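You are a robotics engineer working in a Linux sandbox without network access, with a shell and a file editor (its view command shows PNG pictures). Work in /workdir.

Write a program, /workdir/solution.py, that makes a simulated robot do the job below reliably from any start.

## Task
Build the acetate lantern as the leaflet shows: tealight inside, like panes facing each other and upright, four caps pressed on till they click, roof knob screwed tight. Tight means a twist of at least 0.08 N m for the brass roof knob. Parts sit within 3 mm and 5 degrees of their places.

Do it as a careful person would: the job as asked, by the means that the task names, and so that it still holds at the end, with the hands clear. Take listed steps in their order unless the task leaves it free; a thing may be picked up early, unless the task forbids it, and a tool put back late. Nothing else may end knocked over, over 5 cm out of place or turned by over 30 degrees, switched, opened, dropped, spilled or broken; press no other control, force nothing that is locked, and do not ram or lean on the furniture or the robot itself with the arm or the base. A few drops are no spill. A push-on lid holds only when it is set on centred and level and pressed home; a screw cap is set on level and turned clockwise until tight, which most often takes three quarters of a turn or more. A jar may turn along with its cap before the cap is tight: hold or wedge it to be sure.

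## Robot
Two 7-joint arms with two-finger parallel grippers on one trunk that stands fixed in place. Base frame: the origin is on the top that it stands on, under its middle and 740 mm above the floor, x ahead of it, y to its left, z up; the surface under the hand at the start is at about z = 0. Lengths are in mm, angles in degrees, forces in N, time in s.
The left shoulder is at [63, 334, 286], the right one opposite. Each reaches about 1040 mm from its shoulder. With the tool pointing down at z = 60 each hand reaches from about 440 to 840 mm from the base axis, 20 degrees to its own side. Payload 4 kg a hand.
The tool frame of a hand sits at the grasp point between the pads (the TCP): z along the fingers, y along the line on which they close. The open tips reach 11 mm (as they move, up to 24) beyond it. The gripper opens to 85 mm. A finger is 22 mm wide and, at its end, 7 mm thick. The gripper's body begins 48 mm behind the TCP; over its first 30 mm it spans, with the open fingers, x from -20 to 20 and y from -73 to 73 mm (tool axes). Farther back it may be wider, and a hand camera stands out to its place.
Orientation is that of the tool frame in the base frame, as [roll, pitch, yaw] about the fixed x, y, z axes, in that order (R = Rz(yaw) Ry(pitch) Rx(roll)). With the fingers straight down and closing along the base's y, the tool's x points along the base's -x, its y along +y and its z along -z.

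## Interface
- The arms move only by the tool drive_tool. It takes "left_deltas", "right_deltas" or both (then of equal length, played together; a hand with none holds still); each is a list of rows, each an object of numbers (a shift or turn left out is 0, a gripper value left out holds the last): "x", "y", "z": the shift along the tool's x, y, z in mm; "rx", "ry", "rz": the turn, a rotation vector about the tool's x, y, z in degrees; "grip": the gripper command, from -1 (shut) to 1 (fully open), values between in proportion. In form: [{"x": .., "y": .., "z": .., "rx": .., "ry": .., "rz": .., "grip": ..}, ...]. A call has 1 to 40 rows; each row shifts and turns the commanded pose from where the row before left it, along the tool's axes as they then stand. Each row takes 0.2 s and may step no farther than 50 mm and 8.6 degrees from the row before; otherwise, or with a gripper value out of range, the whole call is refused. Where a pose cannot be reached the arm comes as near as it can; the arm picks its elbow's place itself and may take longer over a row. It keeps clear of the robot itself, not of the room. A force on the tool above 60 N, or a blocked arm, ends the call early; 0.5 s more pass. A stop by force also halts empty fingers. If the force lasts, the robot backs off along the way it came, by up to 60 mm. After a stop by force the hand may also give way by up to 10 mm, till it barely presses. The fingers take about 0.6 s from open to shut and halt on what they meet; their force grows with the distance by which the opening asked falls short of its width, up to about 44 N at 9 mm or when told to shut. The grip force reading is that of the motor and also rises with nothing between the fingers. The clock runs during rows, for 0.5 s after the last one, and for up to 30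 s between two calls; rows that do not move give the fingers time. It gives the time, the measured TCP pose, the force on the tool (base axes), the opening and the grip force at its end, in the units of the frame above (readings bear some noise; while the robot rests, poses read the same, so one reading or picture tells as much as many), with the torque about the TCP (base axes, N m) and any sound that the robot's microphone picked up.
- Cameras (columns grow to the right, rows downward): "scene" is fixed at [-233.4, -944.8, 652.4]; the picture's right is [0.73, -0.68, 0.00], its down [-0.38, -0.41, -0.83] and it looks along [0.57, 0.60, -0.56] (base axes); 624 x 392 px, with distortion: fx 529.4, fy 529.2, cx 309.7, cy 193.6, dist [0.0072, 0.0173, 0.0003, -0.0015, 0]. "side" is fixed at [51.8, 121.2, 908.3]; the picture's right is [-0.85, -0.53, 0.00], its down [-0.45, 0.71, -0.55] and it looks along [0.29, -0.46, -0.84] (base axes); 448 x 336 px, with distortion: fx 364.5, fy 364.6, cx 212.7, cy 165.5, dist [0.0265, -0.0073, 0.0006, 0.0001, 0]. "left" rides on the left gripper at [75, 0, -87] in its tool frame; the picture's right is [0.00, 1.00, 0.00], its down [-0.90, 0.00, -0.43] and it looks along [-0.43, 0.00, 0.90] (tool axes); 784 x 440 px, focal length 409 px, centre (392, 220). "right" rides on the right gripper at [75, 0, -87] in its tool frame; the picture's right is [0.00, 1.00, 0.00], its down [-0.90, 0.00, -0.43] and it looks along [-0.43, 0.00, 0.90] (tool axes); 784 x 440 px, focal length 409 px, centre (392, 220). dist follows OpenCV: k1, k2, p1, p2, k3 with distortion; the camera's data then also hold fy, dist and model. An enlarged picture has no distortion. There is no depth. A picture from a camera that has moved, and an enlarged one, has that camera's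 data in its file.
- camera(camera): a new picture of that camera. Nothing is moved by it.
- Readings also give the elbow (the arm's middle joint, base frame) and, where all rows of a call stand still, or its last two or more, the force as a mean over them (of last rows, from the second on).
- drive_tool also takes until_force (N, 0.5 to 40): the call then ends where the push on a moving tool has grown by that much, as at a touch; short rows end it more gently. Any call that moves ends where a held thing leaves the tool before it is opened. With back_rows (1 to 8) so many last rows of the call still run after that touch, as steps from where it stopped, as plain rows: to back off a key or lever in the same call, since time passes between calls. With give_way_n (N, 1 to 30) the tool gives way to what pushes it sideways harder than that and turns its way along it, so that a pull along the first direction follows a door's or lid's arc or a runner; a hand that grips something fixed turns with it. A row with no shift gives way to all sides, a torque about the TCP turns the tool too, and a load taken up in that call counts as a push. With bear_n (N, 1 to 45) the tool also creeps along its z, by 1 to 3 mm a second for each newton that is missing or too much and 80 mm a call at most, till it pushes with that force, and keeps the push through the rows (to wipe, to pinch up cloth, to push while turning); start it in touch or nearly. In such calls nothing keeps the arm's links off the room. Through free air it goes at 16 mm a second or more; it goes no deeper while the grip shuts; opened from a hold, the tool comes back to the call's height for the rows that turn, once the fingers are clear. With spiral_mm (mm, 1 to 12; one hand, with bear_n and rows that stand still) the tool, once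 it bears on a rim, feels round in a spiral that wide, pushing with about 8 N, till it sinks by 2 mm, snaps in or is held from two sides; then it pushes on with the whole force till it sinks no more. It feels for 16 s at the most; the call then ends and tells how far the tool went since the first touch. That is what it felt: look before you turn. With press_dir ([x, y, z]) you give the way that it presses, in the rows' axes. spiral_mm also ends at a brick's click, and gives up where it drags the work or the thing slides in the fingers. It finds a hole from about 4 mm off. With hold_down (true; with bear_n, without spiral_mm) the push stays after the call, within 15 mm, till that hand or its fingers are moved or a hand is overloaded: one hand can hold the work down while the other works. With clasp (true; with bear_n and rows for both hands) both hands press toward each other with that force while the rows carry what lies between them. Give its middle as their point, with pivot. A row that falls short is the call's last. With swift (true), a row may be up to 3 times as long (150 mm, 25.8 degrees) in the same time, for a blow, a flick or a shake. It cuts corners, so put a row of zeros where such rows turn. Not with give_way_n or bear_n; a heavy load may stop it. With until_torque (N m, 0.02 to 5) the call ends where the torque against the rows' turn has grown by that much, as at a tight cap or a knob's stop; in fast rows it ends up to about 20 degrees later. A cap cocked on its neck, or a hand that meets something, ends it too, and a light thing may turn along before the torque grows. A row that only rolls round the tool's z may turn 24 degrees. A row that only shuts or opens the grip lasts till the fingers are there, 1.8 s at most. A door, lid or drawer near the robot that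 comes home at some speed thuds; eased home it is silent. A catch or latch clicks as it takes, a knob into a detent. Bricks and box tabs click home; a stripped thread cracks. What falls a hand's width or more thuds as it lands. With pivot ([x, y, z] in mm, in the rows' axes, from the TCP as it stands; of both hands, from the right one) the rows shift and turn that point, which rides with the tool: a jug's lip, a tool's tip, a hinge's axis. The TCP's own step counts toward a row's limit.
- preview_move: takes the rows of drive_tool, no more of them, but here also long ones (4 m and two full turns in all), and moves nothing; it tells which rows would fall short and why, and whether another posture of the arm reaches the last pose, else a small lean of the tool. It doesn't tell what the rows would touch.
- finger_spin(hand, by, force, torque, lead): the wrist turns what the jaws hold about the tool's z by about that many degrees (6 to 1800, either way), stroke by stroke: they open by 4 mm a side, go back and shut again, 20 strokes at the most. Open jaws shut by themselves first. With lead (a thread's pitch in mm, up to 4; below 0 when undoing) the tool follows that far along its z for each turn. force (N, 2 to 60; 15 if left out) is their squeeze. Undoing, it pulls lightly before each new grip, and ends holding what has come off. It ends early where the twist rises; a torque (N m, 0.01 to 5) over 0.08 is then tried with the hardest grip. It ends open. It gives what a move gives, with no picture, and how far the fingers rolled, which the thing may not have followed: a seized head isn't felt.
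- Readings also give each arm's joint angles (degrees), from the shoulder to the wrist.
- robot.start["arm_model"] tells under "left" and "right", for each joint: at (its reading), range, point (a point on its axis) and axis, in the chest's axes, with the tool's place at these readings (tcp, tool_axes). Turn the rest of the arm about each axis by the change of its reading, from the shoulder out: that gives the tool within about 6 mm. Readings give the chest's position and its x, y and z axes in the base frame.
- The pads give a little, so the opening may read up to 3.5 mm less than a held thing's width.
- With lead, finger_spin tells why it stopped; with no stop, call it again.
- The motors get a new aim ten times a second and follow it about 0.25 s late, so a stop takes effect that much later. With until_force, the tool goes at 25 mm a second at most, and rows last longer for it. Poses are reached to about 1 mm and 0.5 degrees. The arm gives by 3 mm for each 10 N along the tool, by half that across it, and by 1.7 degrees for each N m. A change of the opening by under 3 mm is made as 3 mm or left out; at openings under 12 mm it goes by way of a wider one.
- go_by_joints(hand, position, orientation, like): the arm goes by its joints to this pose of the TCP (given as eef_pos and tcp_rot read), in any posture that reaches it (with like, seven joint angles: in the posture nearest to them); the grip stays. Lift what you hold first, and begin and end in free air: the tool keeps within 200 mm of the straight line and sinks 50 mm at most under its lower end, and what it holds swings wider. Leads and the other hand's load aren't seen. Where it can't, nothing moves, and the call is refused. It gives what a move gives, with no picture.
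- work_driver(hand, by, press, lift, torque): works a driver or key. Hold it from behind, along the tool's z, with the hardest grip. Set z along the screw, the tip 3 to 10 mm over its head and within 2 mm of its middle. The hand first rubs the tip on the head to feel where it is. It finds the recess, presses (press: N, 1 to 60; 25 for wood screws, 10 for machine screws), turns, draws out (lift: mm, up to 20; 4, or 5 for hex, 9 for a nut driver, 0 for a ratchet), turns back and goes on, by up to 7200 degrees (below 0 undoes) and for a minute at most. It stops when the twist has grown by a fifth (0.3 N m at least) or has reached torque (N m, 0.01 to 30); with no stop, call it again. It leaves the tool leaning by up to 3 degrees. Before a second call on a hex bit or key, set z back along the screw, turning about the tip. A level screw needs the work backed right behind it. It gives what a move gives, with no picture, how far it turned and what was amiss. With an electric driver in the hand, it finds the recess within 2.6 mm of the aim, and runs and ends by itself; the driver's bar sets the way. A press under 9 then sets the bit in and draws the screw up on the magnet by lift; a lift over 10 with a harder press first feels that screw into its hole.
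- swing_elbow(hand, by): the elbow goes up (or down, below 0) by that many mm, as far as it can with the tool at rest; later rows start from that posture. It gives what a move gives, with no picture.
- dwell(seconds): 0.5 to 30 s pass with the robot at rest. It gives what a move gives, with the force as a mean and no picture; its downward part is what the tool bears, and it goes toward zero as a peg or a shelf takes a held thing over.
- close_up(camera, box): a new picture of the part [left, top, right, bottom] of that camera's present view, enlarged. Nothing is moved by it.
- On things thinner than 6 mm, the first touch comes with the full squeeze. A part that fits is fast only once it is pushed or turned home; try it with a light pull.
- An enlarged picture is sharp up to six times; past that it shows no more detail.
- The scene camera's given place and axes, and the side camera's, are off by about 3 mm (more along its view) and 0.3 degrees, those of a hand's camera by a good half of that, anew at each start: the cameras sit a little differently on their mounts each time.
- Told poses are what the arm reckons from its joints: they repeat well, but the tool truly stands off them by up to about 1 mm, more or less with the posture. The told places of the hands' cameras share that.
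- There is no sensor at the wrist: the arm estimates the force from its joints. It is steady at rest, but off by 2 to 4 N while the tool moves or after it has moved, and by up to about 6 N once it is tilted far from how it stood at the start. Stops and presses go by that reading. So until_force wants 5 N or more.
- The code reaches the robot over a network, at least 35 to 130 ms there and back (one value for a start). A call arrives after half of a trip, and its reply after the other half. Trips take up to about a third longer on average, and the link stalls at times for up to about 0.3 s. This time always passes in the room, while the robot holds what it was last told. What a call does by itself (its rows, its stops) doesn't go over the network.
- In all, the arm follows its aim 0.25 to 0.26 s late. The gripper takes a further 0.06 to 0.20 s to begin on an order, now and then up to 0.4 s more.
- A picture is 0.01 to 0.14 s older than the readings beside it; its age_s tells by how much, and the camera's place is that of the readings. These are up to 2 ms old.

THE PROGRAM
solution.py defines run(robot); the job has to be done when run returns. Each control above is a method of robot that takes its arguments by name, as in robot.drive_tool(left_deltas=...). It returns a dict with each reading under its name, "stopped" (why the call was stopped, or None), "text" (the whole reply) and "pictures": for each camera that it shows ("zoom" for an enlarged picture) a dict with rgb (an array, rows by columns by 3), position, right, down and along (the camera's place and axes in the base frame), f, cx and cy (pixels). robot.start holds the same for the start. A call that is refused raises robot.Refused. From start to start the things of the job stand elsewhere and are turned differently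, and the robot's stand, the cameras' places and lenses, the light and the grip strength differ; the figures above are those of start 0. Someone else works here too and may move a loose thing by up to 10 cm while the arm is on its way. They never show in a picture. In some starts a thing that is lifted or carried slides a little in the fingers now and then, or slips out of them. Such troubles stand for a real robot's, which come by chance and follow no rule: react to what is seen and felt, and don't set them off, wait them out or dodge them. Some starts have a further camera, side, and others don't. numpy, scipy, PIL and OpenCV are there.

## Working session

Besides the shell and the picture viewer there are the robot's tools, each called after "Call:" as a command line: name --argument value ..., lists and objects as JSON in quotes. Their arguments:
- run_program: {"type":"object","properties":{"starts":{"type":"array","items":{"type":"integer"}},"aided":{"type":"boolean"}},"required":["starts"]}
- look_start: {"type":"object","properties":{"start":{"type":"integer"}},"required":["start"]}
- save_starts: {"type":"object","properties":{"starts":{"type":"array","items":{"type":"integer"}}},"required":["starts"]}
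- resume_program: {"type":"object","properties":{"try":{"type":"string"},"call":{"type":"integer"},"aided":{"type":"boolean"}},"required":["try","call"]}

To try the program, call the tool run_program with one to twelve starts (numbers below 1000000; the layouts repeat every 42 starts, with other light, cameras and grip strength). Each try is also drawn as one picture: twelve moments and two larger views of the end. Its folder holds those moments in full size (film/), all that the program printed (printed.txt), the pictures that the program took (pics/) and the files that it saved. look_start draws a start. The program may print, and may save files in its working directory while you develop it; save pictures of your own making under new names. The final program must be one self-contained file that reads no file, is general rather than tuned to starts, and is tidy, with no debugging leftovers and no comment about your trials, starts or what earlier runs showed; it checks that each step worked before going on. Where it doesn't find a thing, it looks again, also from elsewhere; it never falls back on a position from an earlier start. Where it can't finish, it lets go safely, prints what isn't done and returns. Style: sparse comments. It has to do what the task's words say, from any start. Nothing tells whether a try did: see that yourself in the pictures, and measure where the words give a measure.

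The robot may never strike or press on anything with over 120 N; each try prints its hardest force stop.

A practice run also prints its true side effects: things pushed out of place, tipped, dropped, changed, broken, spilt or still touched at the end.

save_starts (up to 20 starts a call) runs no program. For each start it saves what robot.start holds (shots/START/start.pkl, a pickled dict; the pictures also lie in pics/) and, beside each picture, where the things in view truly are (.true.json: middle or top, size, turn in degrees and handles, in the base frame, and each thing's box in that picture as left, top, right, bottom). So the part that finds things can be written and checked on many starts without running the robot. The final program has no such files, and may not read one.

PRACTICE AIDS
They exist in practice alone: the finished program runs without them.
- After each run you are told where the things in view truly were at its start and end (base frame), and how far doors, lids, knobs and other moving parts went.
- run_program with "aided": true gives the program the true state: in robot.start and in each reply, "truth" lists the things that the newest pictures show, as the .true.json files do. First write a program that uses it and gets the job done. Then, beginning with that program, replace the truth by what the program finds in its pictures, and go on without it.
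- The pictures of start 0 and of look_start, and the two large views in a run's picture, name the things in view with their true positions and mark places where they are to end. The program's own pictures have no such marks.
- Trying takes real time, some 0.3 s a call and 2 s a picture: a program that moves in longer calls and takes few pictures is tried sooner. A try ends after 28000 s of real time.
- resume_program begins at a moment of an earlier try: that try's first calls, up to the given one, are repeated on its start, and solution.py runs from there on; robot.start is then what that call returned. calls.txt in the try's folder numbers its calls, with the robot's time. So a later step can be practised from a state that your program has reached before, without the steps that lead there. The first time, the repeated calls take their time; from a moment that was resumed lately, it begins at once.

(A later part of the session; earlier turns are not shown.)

Call:
run_program --starts '[353,354,355,356,357,358,359,360,361,362]'

```text
start 353: the program ran to its end; ended at 948 s after 497 calls; force stops 0; side effects: none; picture: runs/051_start353/film.png
truly, at the start (base frame, mm): lantern base middle [239.0, -400.0, 17.0], turned -151.0 degrees; lantern post middle [217.0, -254.0, 72.0], turned -77.0 degrees; lantern post middle [262.0, -243.0, 72.0], turned -77.0 degrees; lantern post middle [306.0, -233.0, 72.0], turned -77.0 degrees; lantern post middle [351.0, -222.0, 72.0], turned -77.0 degrees; battery tealight middle [199.0, -87.0, 18.0], turned 98.0 degrees; green lantern pane middle [333.0, -584.0, 55.0], turned -73.0 degrees; green lantern pane middle [241.0, -612.0, 55.0], turned -73.0 degrees; red lantern pane middle [287.0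, -598.0, 55.0], turned -73.0 degrees; red lantern pane middle [379.0, -570.0, 55.0], turned -73.0 degrees; lantern top frame middle [420.0, -415.0, 5.0], turned -90.0 degrees; copper lantern roof middle [434.0, -188.0, 31.0], turned -1.0 degrees; gold post cap middle [220.0, -759.0, 9.0], turned 53.0 degrees; gold post cap middle [94.0, -520.0, 9.0], turned 29.0 degrees; gold post cap middle [180.0, -701.0, 9.0], turned -162.0 degrees; gold post cap middle [451.0, -744.0, 9.0], turned 56.0 degrees
truly, at the end (base frame, mm): lantern base middle [239.0, -400.0, 17.0], turned -152.0 degrees; lantern post middle [259.0, -335.0, 80.0], turned 28.0 degrees; lantern post middle [174.0, -381.0, 80.0], turned -152.0 degrees; lantern post middle [219.0, -465.0, 80.0], turned -152.0 degrees; lantern post middle [304.0, -420.0, 80.0], turned -152.0 degrees; battery tealight middle [239.0, -401.0, 44.0], turned 47.0 degrees; green lantern pane middle [217.0, -358.0, 76.0], turned 28.0 degrees; green lantern pane middle [261.0, -443.0, 76.0], turned 28.0 degrees; red lantern pane middle [196.0, -422.0, 76.0], turned -62.0 degrees; red lantern pane middle [282.0, -378.0, 76.0], turned -62.0 degrees; lantern top frame middle [239.0, -400.0, 133.0], turned -153.0 degrees; copper lantern roof middle [239.0, -400.0, 162.0], turned -63.0 degrees; gold post cap middle [259.0, -335.0, 147.0], turned -154.0 degrees; gold post cap middle [174.0, -381.0, 147.0], turned 78.0 degrees; gold post cap middle [219.0, -465.0, 147.0], turned -157.0 degrees; gold post cap middle [304.0, -420.0, 147.0], turned 88.0 degrees
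The lantern is built.

start 354: the program ran to its end; ended at 1062 s after 557 calls; force stops 0; side effects: none; picture: runs/051_start354/film.png
truly, at the start (base frame, mm): lantern base middle [266.0, -403.0, 17.0], turned -150.0 degrees; lantern post middle [232.0, -264.0, 72.0], turned -91.0 degrees; lantern post middle [278.0, -264.0, 72.0], turned -91.0 degrees; lantern post middle [324.0, -265.0, 72.0], turned -91.0 degrees; lantern post middle [370.0, -265.0, 72.0], turned -91.0 degrees; battery tealight middle [145.0, -209.0, 18.0], turned 43.0 degrees; green lantern pane middle [238.0, -581.0, 55.0], turned -100.0 degrees; green lantern pane middle [143.0, -565.0, 55.0], turned -100.0 degrees; red lantern pane middle [191.0, -573.0, 55.0], turned -100.0 degrees; red lantern pane middle [285.0, -590.0, 55.0], turned -100.0 degrees; lantern top frame middle [504.0, -152.0, 5.0], turned -175.0 degrees; copper lantern roof middle [329.0, -89.0, 31.0], turned -96.0 degrees; gold post cap middle [372.0, -664.0, 9.0], turned 74.0 degrees; gold post cap middle [390.0, -703.0, 9.0], turned -134.0 degrees; gold post cap middle [364.0, -563.0, 9.0], turned 40.0 degrees; gold post cap middle [220.0, -737.0, 9.0], turned 62.0 degrees
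truly, at the end (base frame, mm): lantern base middle [266.0, -403.0, 17.0], turned -150.0 degrees; lantern post middle [249.0, -468.0, 80.0], turned -151.0 degrees; lantern post middle [284.0, -337.0, 80.0], turned -150.0 degrees; lantern post middle [332.0, -420.0, 80.0], turned -151.0 degrees; lantern post middle [201.0, -385.0, 80.0], turned 120.0 degrees; battery tealight middle [266.0, -403.0, 44.0], turned 153.0 degrees; green lantern pane middle [290.0, -445.0, 76.0], turned 29.0 degrees; green lantern pane middle [243.0, -361.0, 76.0], turned 29.0 degrees; red lantern pane middle [224.0, -426.0, 76.0], turned -61.0 degrees; red lantern pane middle [308.0, -379.0, 76.0], turned -61.0 degrees; lantern top frame middle [266.0, -403.0, 133.0], turned 119.0 degrees; copper lantern roof middle [266.0, -403.0, 162.0], turned 120.0 degrees; gold post cap middle [332.0, -420.0, 147.0], turned 82.0 degrees; gold post cap middle [284.0, -337.0, 147.0], turned -78.0 degrees; gold post cap middle [249.0, -468.0, 147.0], turned 17.0 degrees; gold post cap middle [201.0, -385.0, 147.0], turned 30.0 degrees
The lantern is built.

start 355: the program ran to its end; ended at 1041 s after 533 calls; force stops 0; side effects: none; picture: runs/051_start355/film.png
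truly, at the start (base frame, mm): lantern base middle [200.0, 2.0, 17.0], turned -83.0 degrees; lantern post middle [241.0, 130.0, 72.0], turned -90.0 degrees; lantern post middle [287.0, 130.0, 72.0], turned -90.0 degrees; lantern post middle [333.0, 130.0, 72.0], turned -90.0 degrees; lantern post middle [379.0, 130.0, 72.0], turned -90.0 degrees; battery tealight middle [159.0, 125.0, 18.0], turned -4.0 degrees; green lantern pane middle [316.0, -206.0, 55.0], turned -90.0 degrees; green lantern pane middle [220.0, -206.0, 55.0], turned -90.0 degrees; red lantern pane middle [268.0, -206.0, 55.0], turned -90.0 degrees; red lantern pane middle [364.0, -206.0, 55.0], turned -90.0 degrees; lantern top frame middle [371.0, 8.0, 5.0], turned -172.0 degrees; copper lantern roof middle [366.0, 263.0, 31.0], turned -112.0 degrees; gold post cap middle [218.0, -100.0, 9.0], turned 180.0 degrees; gold post cap middle [368.0, -304.0, 9.0], turned -149.0 degrees; gold post cap middle [124.0, -186.0, 9.0], turned 114.0 degrees; gold post cap middle [165.0, -170.0, 9.0], turned 168.0 degrees
truly, at the end (base frame, mm): lantern base middle [200.0, 2.0, 17.0], turned -83.0 degrees; lantern post middle [146.0, 44.0, 80.0], turned 7.0 degrees; lantern post middle [242.0, 55.0, 80.0], turned -83.0 degrees; lantern post middle [253.0, -40.0, 80.0], turned -173.0 degrees; lantern post middle [158.0, -51.0, 80.0], turned -173.0 degrees; battery tealight middle [200.0, 3.0, 44.0], turned -57.0 degrees; green lantern pane middle [194.0, 50.0, 76.0], turned 6.0 degrees; green lantern pane middle [206.0, -46.0, 76.0], turned 6.0 degrees; red lantern pane middle [248.0, 7.0, 76.0], turned -84.0 degrees; red lantern pane middle [152.0, -4.0, 76.0], turned -84.0 degrees; lantern top frame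 middle [200.0, 2.0, 133.0], turned -174.0 degrees; copper lantern roof middle [200.0, 2.0, 162.0], turned -175.0 degrees; gold post cap middle [242.0, 55.0, 147.0], turned -158.0 degrees; gold post cap middle [146.0, 44.0, 147.0], turned -65.0 degrees; gold post cap middle [253.0, -40.0, 147.0], turned 81.0 degrees; gold post cap middle [158.0, -51.0, 147.0], turned 117.0 degrees
Trouble: the fingers met something on their way down to the top frame.
The lantern is built.

start 356: the program ran to its end; ended at 2396 s after 1334 calls; force stops 0; side effects: none; picture: runs/051_start356/film.png
truly, at the start (base frame, mm): lantern base middle [246.0, -404.0, 17.0], turned 130.0 degrees; lantern post middle [260.0, -244.0, 72.0], turned -85.0 degrees; lantern post middle [306.0, -240.0, 72.0], turned -85.0 degrees; lantern post middle [351.0, -237.0, 72.0], turned -85.0 degrees; lantern post middle [397.0, -233.0, 72.0], turned -85.0 degrees; battery tealight middle [241.0, -157.0, 18.0], turned 167.0 degrees; green lantern pane middle [299.0, -577.0, 55.0], turned -92.0 degrees; green lantern pane middle [203.0, -574.0, 55.0], turned -92.0 degrees; red lantern pane middle [251.0, -576.0, 55.0], turned -92.0 degrees; red lantern pane middle [347.0, -578.0, 55.0], turned -92.0 degrees; lantern top frame middle [427.0, -394.0, 5.0], turned -85.0 degrees; copper lantern roof middle [428.0, -130.0, 31.0], turned 100.0 degrees; gold post cap middle [488.0, -620.0, 9.0], turned 144.0 degrees; gold post cap middle [160.0, -701.0, 9.0], turned 7.0 degrees; gold post cap middle [292.0, -738.0, 9.0], turned -125.0 degrees; gold post cap middle [427.0, -622.0, 9.0], turned 131.0 degrees
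truly, at the end (base frame, mm): lantern base middle [246.0, -404.0, 17.0], turned 130.0 degrees; lantern post middle [314.0, -410.0, 80.0], turned -141.0 degrees; lantern post middle [240.0, -472.0, 80.0], turned -140.0 degrees; lantern post middle [252.0, -336.0, 80.0], turned -141.0 degrees; lantern post middle [179.0, -398.0, 80.0], turned 130.0 degrees; battery tealight middle [247.0, -404.0, 44.0], turned -133.0 degrees; green lantern pane middle [277.0, -441.0, 76.0], turned 39.0 degrees; green lantern pane middle [216.0, -367.0, 76.0], turned 40.0 degrees; red lantern pane middle [210.0, -435.0, 76.0], turned -50.0 degrees; red lantern pane middle [283.0, -374.0, 76.0], turned -50.0 degrees; lantern top frame middle [247.0, -404.0, 133.0], turned -140.0 degrees; copper lantern roof middle [428.0, -130.0, 31.0], turned 100.0 degrees; gold post cap middle [239.0, -472.0, 165.0], turned 166.0 degrees; gold post cap middle [252.0, -336.0, 147.0], turned 42.0 degrees; gold post cap middle [314.0, -410.0, 147.0], turned -109.0 degrees; gold post cap middle [240.0, -472.0, 148.0], turned -157.0 degrees
Trouble: the cap does not go in.
Trouble: the lantern is not where it was.
Trouble: the lantern is not where it was.
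Trouble: the lantern is not where it was.
Trouble: the cap does not go in.
Trouble: the lantern is not where it was.
Trouble: the cap is not where it was.
Trouble: the cap is out of reach.
Trouble: the cap is out of reach.
Trouble: the cap is not where it was.
Trouble: the cap is not where it was.
Trouble: the cap is out of reach.
Trouble: the cap is not where it was.
Trouble: the cap is not where it was.
Not done: cap 2, roof, knob.

start 357: the program ran to its end; ended at 1309 s after 651 calls; force stops 0; side effects: none; picture: runs/051_start357/film.png
truly, at the start (base frame, mm): lantern base middle [297.0, -43.0, 17.0], turned -92.0 degrees; lantern post middle [227.0, 123.0, 72.0], turned -89.0 degrees; lantern post middle [273.0, 124.0, 72.0], turned -89.0 degrees; lantern post middle [319.0, 124.0, 72.0], turned -89.0 degrees; lantern post middle [365.0, 125.0, 72.0], turned -89.0 degrees; battery tealight middle [114.0, 120.0, 18.0], turned -180.0 degrees; green lantern pane middle [320.0, -201.0, 55.0], turned -75.0 degrees; green lantern pane middle [227.0, -226.0, 55.0], turned -75.0 degrees; red lantern pane middle [273.0, -214.0, 55.0], turned -75.0 degrees; red lantern pane middle [366.0, -188.0, 55.0], turned -75.0 degrees; lantern top frame middle [458.0, -39.0, 5.0], turned -92.0 degrees; copper lantern roof middle [425.0, 294.0, 31.0], turned -136.0 degrees; gold post cap middle [188.0, -29.0, 9.0], turned 131.0 degrees; gold post cap middle [130.0, -240.0, 9.0], turned -130.0 degrees; gold post cap middle [230.0, -377.0, 9.0], turned -177.0 degrees; gold post cap middle [497.0, -336.0, 9.0], turned -171.0 degrees
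truly, at the end (base frame, mm): lantern base middle [298.0, -43.0, 17.0], turned -92.0 degrees; lantern post middle [344.0, -93.0, 80.0], turned -2.0 degrees; lantern post middle [251.0, 7.0, 80.0], turned -2.0 degrees; lantern post middle [347.0, 3.0, 80.0], turned -92.0 degrees; lantern post middle [248.0, -89.0, 80.0], turned 178.0 degrees; battery tealight middle [297.0, -43.0, 44.0], turned -179.0 degrees; green lantern pane middle [249.0, -41.0, 76.0], turned -92.0 degrees; green lantern pane middle [346.0, -45.0, 76.0], turned -92.0 degrees; red lantern pane middle [295.0, -91.0, 76.0], turned -2.0 degrees; red lantern pane middle [299.0, 5.0, 76.0], turned -2.0 degrees; lantern top frame middle [297.0, -43.0, 133.0], turned -93.0 degrees; copper lantern roof middle [298.0, -43.0, 162.0], turned 177.0 degrees; gold post cap middle [344.0, -93.0, 147.0], turned -60.0 degrees; gold post cap middle [347.0, 3.0, 147.0], turned -149.0 degrees; gold post cap middle [248.0, -90.0, 148.0], turned -87.0 degrees; gold post cap middle [252.0, 7.0, 148.0], turned -90.0 degrees
Trouble: the fingers missed the tealight.
Trouble: the cap is not where it was.
The lantern is built.

start 358: the program ran to its end; ended at 1478 s after 768 calls; force stops 0; side effects: none; picture: runs/051_start358/film.png
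truly, at the start (base frame, mm): lantern base middle [173.0, 17.0, 17.0], turned -5.0 degrees; lantern post middle [138.0, 158.0, 72.0], turned -101.0 degrees; lantern post middle [184.0, 149.0, 72.0], turned -101.0 degrees; lantern post middle [229.0, 141.0, 72.0], turned -101.0 degrees; lantern post middle [274.0, 132.0, 72.0], turned -101.0 degrees; battery tealight middle [374.0, 292.0, 18.0], turned 170.0 degrees; green lantern pane middle [357.0, -169.0, 55.0], turned -95.0 degrees; green lantern pane middle [261.0, -161.0, 55.0], turned -95.0 degrees; red lantern pane middle [309.0, -165.0, 55.0], turned -95.0 degrees; red lantern pane middle [405.0, -173.0, 55.0], turned -95.0 degrees; lantern top frame middle [457.0, 12.0, 5.0], turned -96.0 degrees; copper lantern roof middle [281.0, 302.0, 31.0], turned -100.0 degrees; gold post cap middle [361.0, -8.0, 9.0], turned -101.0 degrees; gold post cap middle [275.0, -283.0, 9.0], turned 154.0 degrees; gold post cap middle [432.0, -333.0, 9.0], turned -17.0 degrees; gold post cap middle [398.0, -291.0, 9.0], turned 171.0 degrees
truly, at the end (base frame, mm): lantern base middle [173.0, 17.0, 17.0], turned -5.0 degrees; lantern post middle [129.0, 69.0, 80.0], turned 175.0 degrees; lantern post middle [225.0, 60.0, 80.0], turned -95.0 degrees; lantern post middle [217.0, -35.0, 80.0], turned -5.0 degrees; lantern post middle [121.0, -27.0, 80.0], turned 175.0 degrees; battery tealight middle [173.0, 16.0, 44.0], turned 115.0 degrees; green lantern pane middle [125.0, 21.0, 76.0], turned -96.0 degrees; green lantern pane middle [221.0, 12.0, 76.0], turned -95.0 degrees; red lantern pane middle [169.0, -31.0, 76.0], turned -5.0 degrees; red lantern pane middle [178.0, 64.0, 76.0], turned 175.0 degrees; lantern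 top frame middle [173.0, 17.0, 133.0], turned -96.0 degrees; copper lantern roof middle [173.0, 16.0, 162.0], turned -96.0 degrees; gold post cap middle [121.0, -27.0, 147.0], turned -162.0 degrees; gold post cap middle [225.0, 60.0, 147.0], turned 65.0 degrees; gold post cap middle [129.0, 69.0, 147.0], turned -111.0 degrees; brass roof knob middle [173.0, 16.0, 196.0], turned -52.0 degrees
Trouble: the green pane slipped out of the left hand.
Trouble: the roof slipped out of the right hand.
Trouble: the knob slipped out of the left hand.
The lantern is built.

start 359: the program ran to its end; ended at 983 s after 509 calls; force stops 0; side effects: none; picture: runs/051_start359/film.png
truly, at the start (base frame, mm): lantern base middle [262.0, 51.0, 17.0], turned -91.0 degrees; lantern post middle [204.0, 185.0, 72.0], turned -90.0 degrees; lantern post middle [250.0, 185.0, 72.0], turned -90.0 degrees; lantern post middle [296.0, 185.0, 72.0], turned -90.0 degrees; lantern post middle [342.0, 185.0, 72.0], turned -90.0 degrees; battery tealight middle [141.0, 62.0, 18.0], turned 16.0 degrees; green lantern pane middle [344.0, -156.0, 55.0], turned -103.0 degrees; green lantern pane middle [250.0, -135.0, 55.0], turned -103.0 degrees; red lantern pane middle [297.0, -146.0, 55.0], turned -103.0 degrees; red lantern pane middle [390.0, -167.0, 55.0], turned -103.0 degrees; lantern top frame middle [411.0, 52.0, 5.0], turned -91.0 degrees; copper lantern roof middle [294.0, 303.0, 31.0], turned 23.0 degrees; gold post cap middle [175.0, -89.0, 9.0], turned -175.0 degrees; gold post cap middle [121.0, -10.0, 9.0], turned -7.0 degrees; gold post cap middle [78.0, -9.0, 9.0], turned 153.0 degrees; gold post cap middle [331.0, -266.0, 9.0], turned -157.0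 degrees
truly, at the end (base frame, mm): lantern base middle [262.0, 51.0, 17.0], turned -91.0 degrees; lantern post middle [311.0, 97.0, 80.0], turned -91.0 degrees; lantern post middle [309.0, 1.0, 80.0], turned -1.0 degrees; lantern post middle [215.0, 100.0, 80.0], turned -91.0 degrees; lantern post middle [213.0, 4.0, 80.0], turned -1.0 degrees; battery tealight middle [261.0, 51.0, 44.0], turned 5.0 degrees; green lantern pane middle [214.0, 52.0, 76.0], turned -92.0 degrees; green lantern pane middle [310.0, 49.0, 76.0], turned -92.0 degrees; red lantern pane middle [261.0, 2.0, 76.0], turned -2.0 degrees; red lantern pane middle [263.0, 99.0, 76.0], turned 178.0 degrees; lantern top frame middle [262.0, 51.0, 133.0], turned -92.0 degrees; copper lantern roof middle [262.0, 51.0, 162.0], turned -92.0 degrees; gold post cap middle [213.0, 4.0, 147.0], turned 172.0 degrees; gold post cap middle [311.0, 97.0, 147.0], turned -23.0 degrees; gold post cap middle [215.0, 100.0, 147.0], turned 108.0 degrees; gold post cap middle [309.0, 1.0, 147.0], turned -154.0 degrees
The lantern is built.

start 360: the program ran to its end; ended at 1086 s after 569 calls; force stops 0; side effects: none; picture: runs/051_start360/film.png
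truly, at the start (base frame, mm): lantern base middle [293.0, -414.0, 17.0], turned -101.0 degrees; lantern post middle [149.0, -239.0, 72.0], turned -110.0 degrees; lantern post middle [192.0, -255.0, 72.0], turned -110.0 degrees; lantern post middle [235.0, -271.0, 72.0], turned -110.0 degrees; lantern post middle [278.0, -287.0, 72.0], turned -110.0 degrees; battery tealight middle [169.0, -70.0, 18.0], turned -132.0 degrees; green lantern pane middle [321.0, -565.0, 55.0], turned -87.0 degrees; green lantern pane middle [225.0, -570.0, 55.0], turned -87.0 degrees; red lantern pane middle [273.0, -568.0, 55.0], turned -87.0 degrees; red lantern pane middle [369.0, -563.0, 55.0], turned -87.0 degrees; lantern top frame middle [455.0, -406.0, 5.0], turned -92.0 degrees; copper lantern roof middle [368.0, -73.0, 31.0], turned 144.0 degrees; gold post cap middle [342.0, -752.0, 9.0], turned 3.0 degrees; gold post cap middle [209.0, -764.0, 9.0], turned 26.0 degrees; gold post cap middle [165.0, -563.0, 9.0], turned -13.0 degrees; gold post cap middle [333.0, -649.0, 9.0], turned -31.0 degrees
truly, at the end (base frame, mm): lantern base middle [293.0, -414.0, 17.0], turned -101.0 degrees; lantern post middle [255.0, -358.0, 80.0], turned -101.0 degrees; lantern post middle [236.0, -452.0, 80.0], turned -101.0 degrees; lantern post middle [349.0, -377.0, 80.0], turned -101.0 degrees; lantern post middle [330.0, -471.0, 80.0], turned -102.0 degrees; battery tealight middle [294.0, -414.0, 44.0], turned 147.0 degrees; green lantern pane middle [340.0, -424.0, 76.0], turned -102.0 degrees; green lantern pane middle [246.0, -404.0, 76.0], turned -102.0 degrees; red lantern pane middle [303.0, -368.0, 76.0], turned -12.0 degrees; red lantern pane middle [283.0, -462.0,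 76.0], turned -12.0 degrees; lantern top frame middle [293.0, -414.0, 133.0], turned -102.0 degrees; copper lantern roof middle [293.0, -414.0, 162.0], turned 78.0 degrees; gold post cap middle [330.0, -471.0, 147.0], turned 45.0 degrees; gold post cap middle [349.0, -377.0, 147.0], turned 109.0 degrees; gold post cap middle [236.0, -452.0, 147.0], turned 26.0 degrees; gold post cap middle [255.0, -358.0, 147.0], turned 48.0 degrees
Trouble: the red pane is not fast in its place.
Trouble: the red pane is not fast in its place.
The lantern is built.

start 361: the program ran to its end; ended at 983 s after 495 calls; force stops 0; side effects: none; picture: runs/051_start361/film.png
truly, at the start (base frame, mm): lantern base middle [292.0, -22.0, 17.0], turned -105.0 degrees; lantern post middle [213.0, 141.0, 72.0], turned -95.0 degrees; lantern post middle [259.0, 137.0, 72.0], turned -95.0 degrees; lantern post middle [305.0, 133.0, 72.0], turned -95.0 degrees; lantern post middle [351.0, 129.0, 72.0], turned -95.0 degrees; battery tealight middle [235.0, 220.0, 18.0], turned -88.0 degrees; green lantern pane middle [362.0, -196.0, 55.0], turned -103.0 degrees; green lantern pane middle [269.0, -174.0, 55.0], turned -103.0 degrees; red lantern pane middle [316.0, -185.0, 55.0], turned -103.0 degrees; red lantern pane middle [409.0, -207.0, 55.0], turned -103.0 degrees; lantern top frame middle [463.0, -19.0, 5.0], turned -86.0 degrees; copper lantern roof middle [453.0, 120.0, 31.0], turned 112.0 degrees; gold post cap middle [164.0, -90.0, 9.0], turned -126.0 degrees; gold post cap middle [509.0, -241.0, 9.0], turned -70.0 degrees; gold post cap middle [382.0, -333.0, 9.0], turned 19.0 degrees; gold post cap middle [73.0, -236.0, 9.0], turned 161.0 degrees
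truly, at the end (base frame, mm): lantern base middle [292.0, -22.0, 17.0], turned -105.0 degrees; lantern post middle [326.0, -80.0, 80.0], turned -15.0 degrees; lantern post middle [258.0, 37.0, 80.0], turned -16.0 degrees; lantern post middle [351.0, 12.0, 80.0], turned -105.0 degrees; lantern post middle [233.0, -55.0, 80.0], turned 165.0 degrees; battery tealight middle [292.0, -21.0, 44.0], turned -114.0 degrees; green lantern pane middle [245.0, -9.0, 76.0], turned -105.0 degrees; green lantern pane middle [338.0, -35.0, 76.0], turned -105.0 degrees; red lantern pane middle [280.0, -68.0, 76.0], turned -15.0 degrees; red lantern pane middle [305.0, 24.0, 76.0], turned 165.0 degrees; lantern top frame middle [292.0, -22.0, 133.0], turned -106.0 degrees; copper lantern roof middle [292.0, -23.0, 162.0], turned 165.0 degrees; gold post cap middle [233.0, -55.0, 147.0], turned -127.0 degrees; gold post cap middle [351.0, 12.0, 147.0], turned 2.0 degrees; gold post cap middle [326.0, -80.0, 147.0], turned 95.0 degrees; gold post cap middle [258.0, 37.0, 147.0], turned 50.0 degrees
The lantern is built.

start 362: the program ran to its end; ended at 1083 s after 594 calls; force stops 0; side effects: none; picture: runs/051_start362/film.png
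truly, at the start (base frame, mm): lantern base middle [240.0, -382.0, 17.0], turned -87.0 degrees; lantern post middle [122.0, -231.0, 72.0], turned -100.0 degrees; lantern post middle [168.0, -239.0, 72.0], turned -100.0 degrees; lantern post middle [213.0, -247.0, 72.0], turned -100.0 degrees; lantern post middle [258.0, -254.0, 72.0], turned -100.0 degrees; battery tealight middle [494.0, -243.0, 18.0], turned -94.0 degrees; green lantern pane middle [367.0, -541.0, 55.0], turned -90.0 degrees; green lantern pane middle [271.0, -541.0, 55.0], turned -90.0 degrees; red lantern pane middle [319.0, -541.0, 55.0], turned -90.0 degrees; red lantern pane middle [415.0, -541.0, 55.0], turned -90.0 degrees; lantern top frame middle [470.0, -365.0, 5.0], turned -90.0 degrees; copper lantern roof middle [206.0, -40.0, 31.0], turned 46.0 degrees; gold post cap middle [487.0, -637.0, 9.0], turned -1.0 degrees; gold post cap middle [264.0, -776.0, 9.0], turned 105.0 degrees; gold post cap middle [394.0, -737.0, 9.0], turned 54.0 degrees; gold post cap middle [213.0, -559.0, 9.0], turned 31.0 degrees
truly, at the end (base frame, mm): lantern base middle [240.0, -382.0, 17.0], turned -87.0 degrees; lantern post middle [290.0, -428.0, 80.0], turned 93.0 degrees; lantern post middle [285.0, -332.0, 80.0], turned 3.0 degrees; lantern post middle [189.0, -337.0, 80.0], turned -87.0 degrees; lantern post middle [194.0, -433.0, 80.0], turned -87.0 degrees; battery tealight middle [239.0, -383.0, 44.0], turned -111.0 degrees; green lantern pane middle [242.0, -430.0, 76.0], turned 3.0 degrees; green lantern pane middle [237.0, -334.0, 76.0], turned 3.0 degrees; red lantern pane middle [191.0, -384.0, 76.0], turned -87.0 degrees; red lantern pane middle [288.0, -380.0, 76.0], turned -87.0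 degrees; lantern top frame middle [239.0, -382.0, 133.0], turned 2.0 degrees; copper lantern roof middle [239.0, -382.0, 162.0], turned 2.0 degrees; gold post cap middle [285.0, -332.0, 147.0], turned 37.0 degrees; gold post cap middle [290.0, -428.0, 147.0], turned 142.0 degrees; gold post cap middle [194.0, -433.0, 147.0], turned 142.0 degrees; gold post cap middle [189.0, -337.0, 148.0], turned 112.0 degrees
The lantern is built.
```

```bash
cd /workdir; cp solution.py bak/final051.py; cp -r dev bak/dev051; ls runs/051_start356 runs/051_start356/film; wc -l runs/051_start356/calls.txt; ls runs/051_start356/pics | wc -l
```

```text
runs/051_start356:
calls.txt
film
film.png
pics
printed.txt
solution.py

runs/051_start356/film:
00_0s.png
01_50s.png
02_139s.png
03_222s.png
04_345s.png
05_531s.png
06_725s.png
07_984s.png
08_1250s.png
09_1553s.png
10_1955s.png
11_2396s.png
1334 runs/051_start356/calls.txt
592
```

View /workdir/runs/051_start356/film.png

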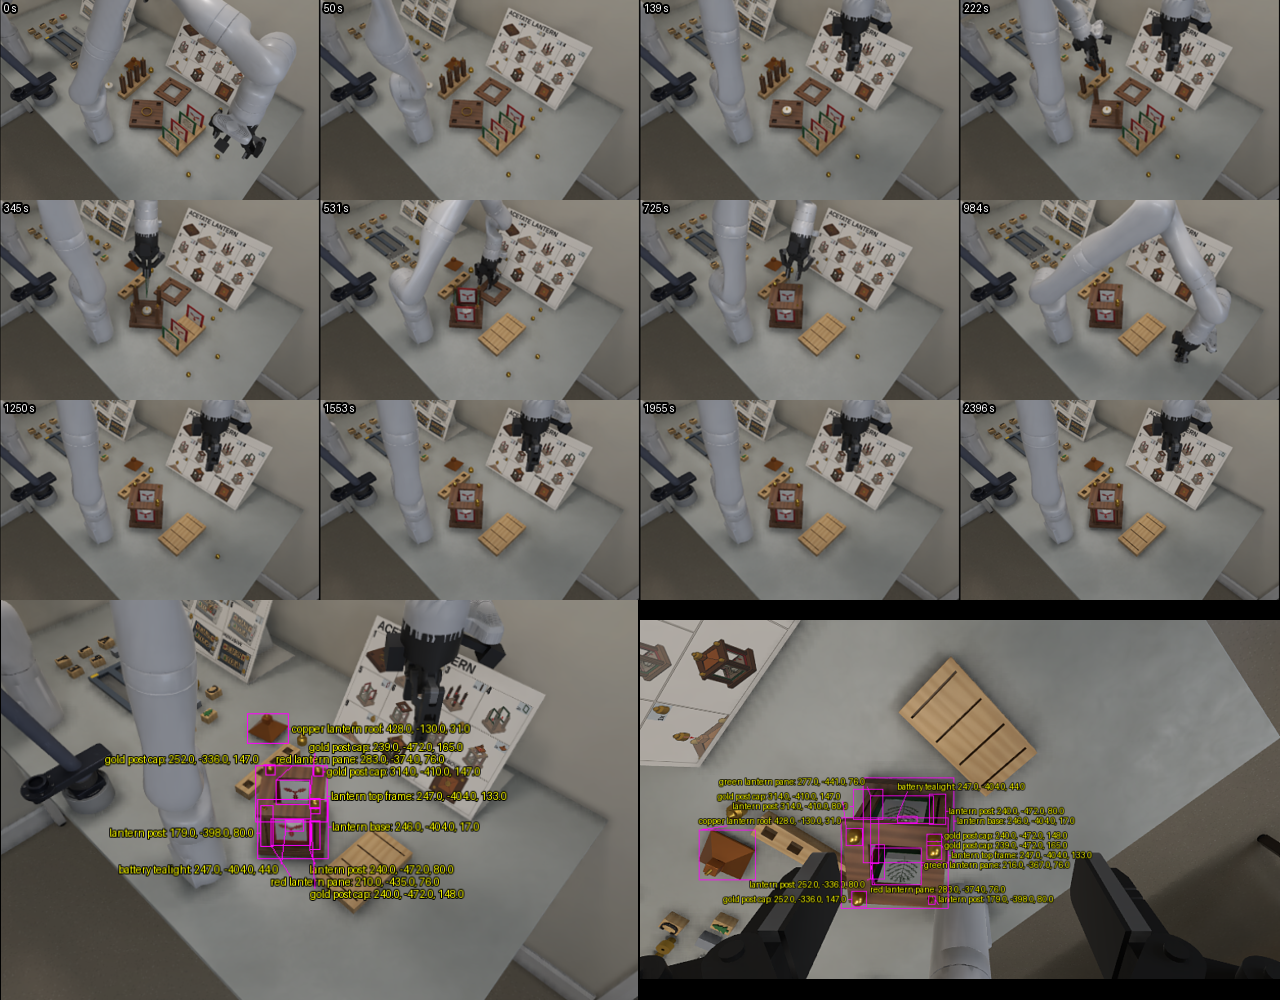

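View /workdir/runs/051_start358/film.png

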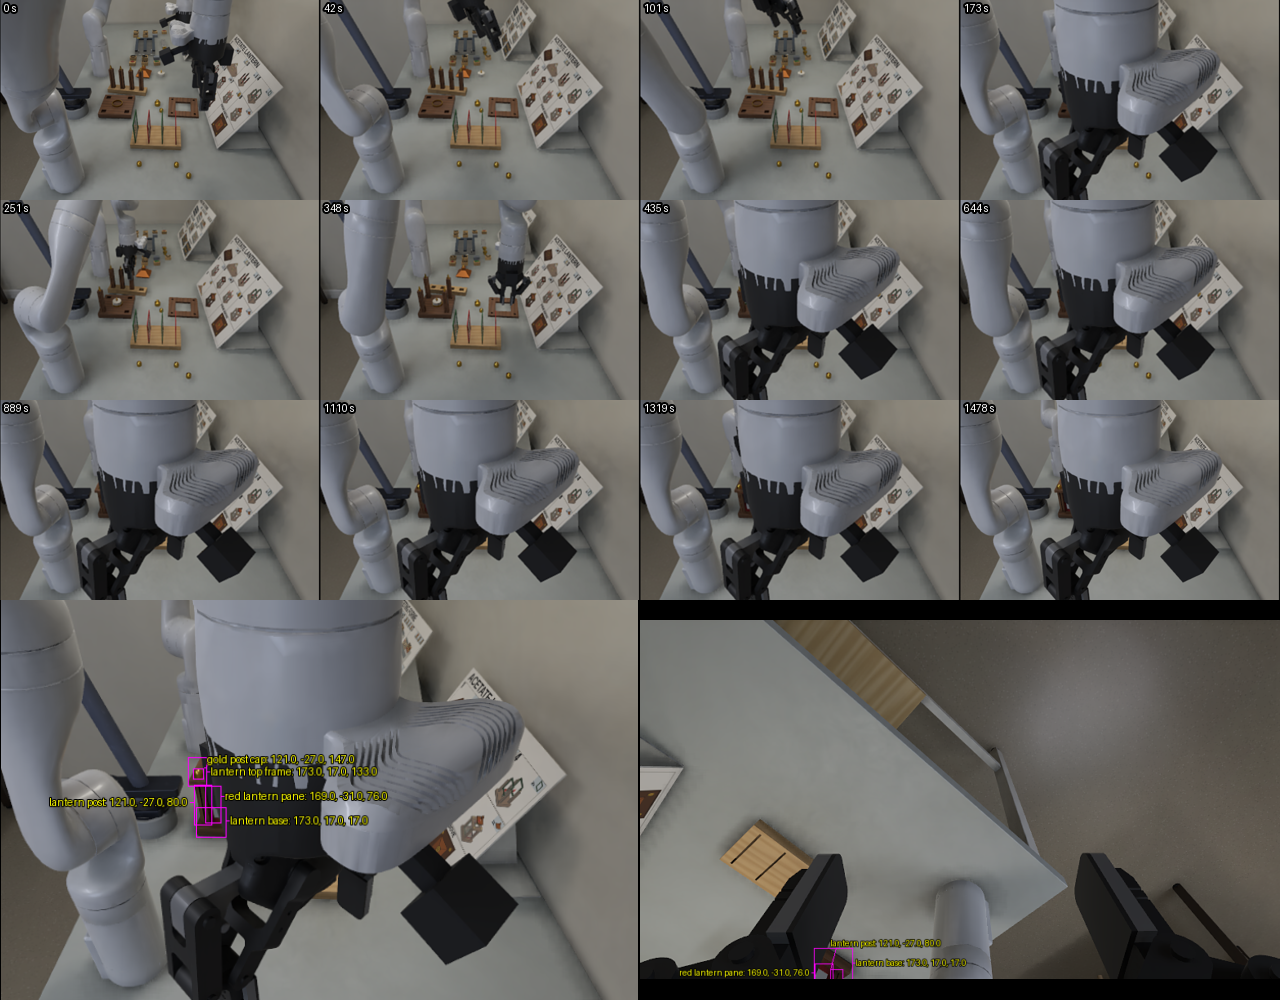

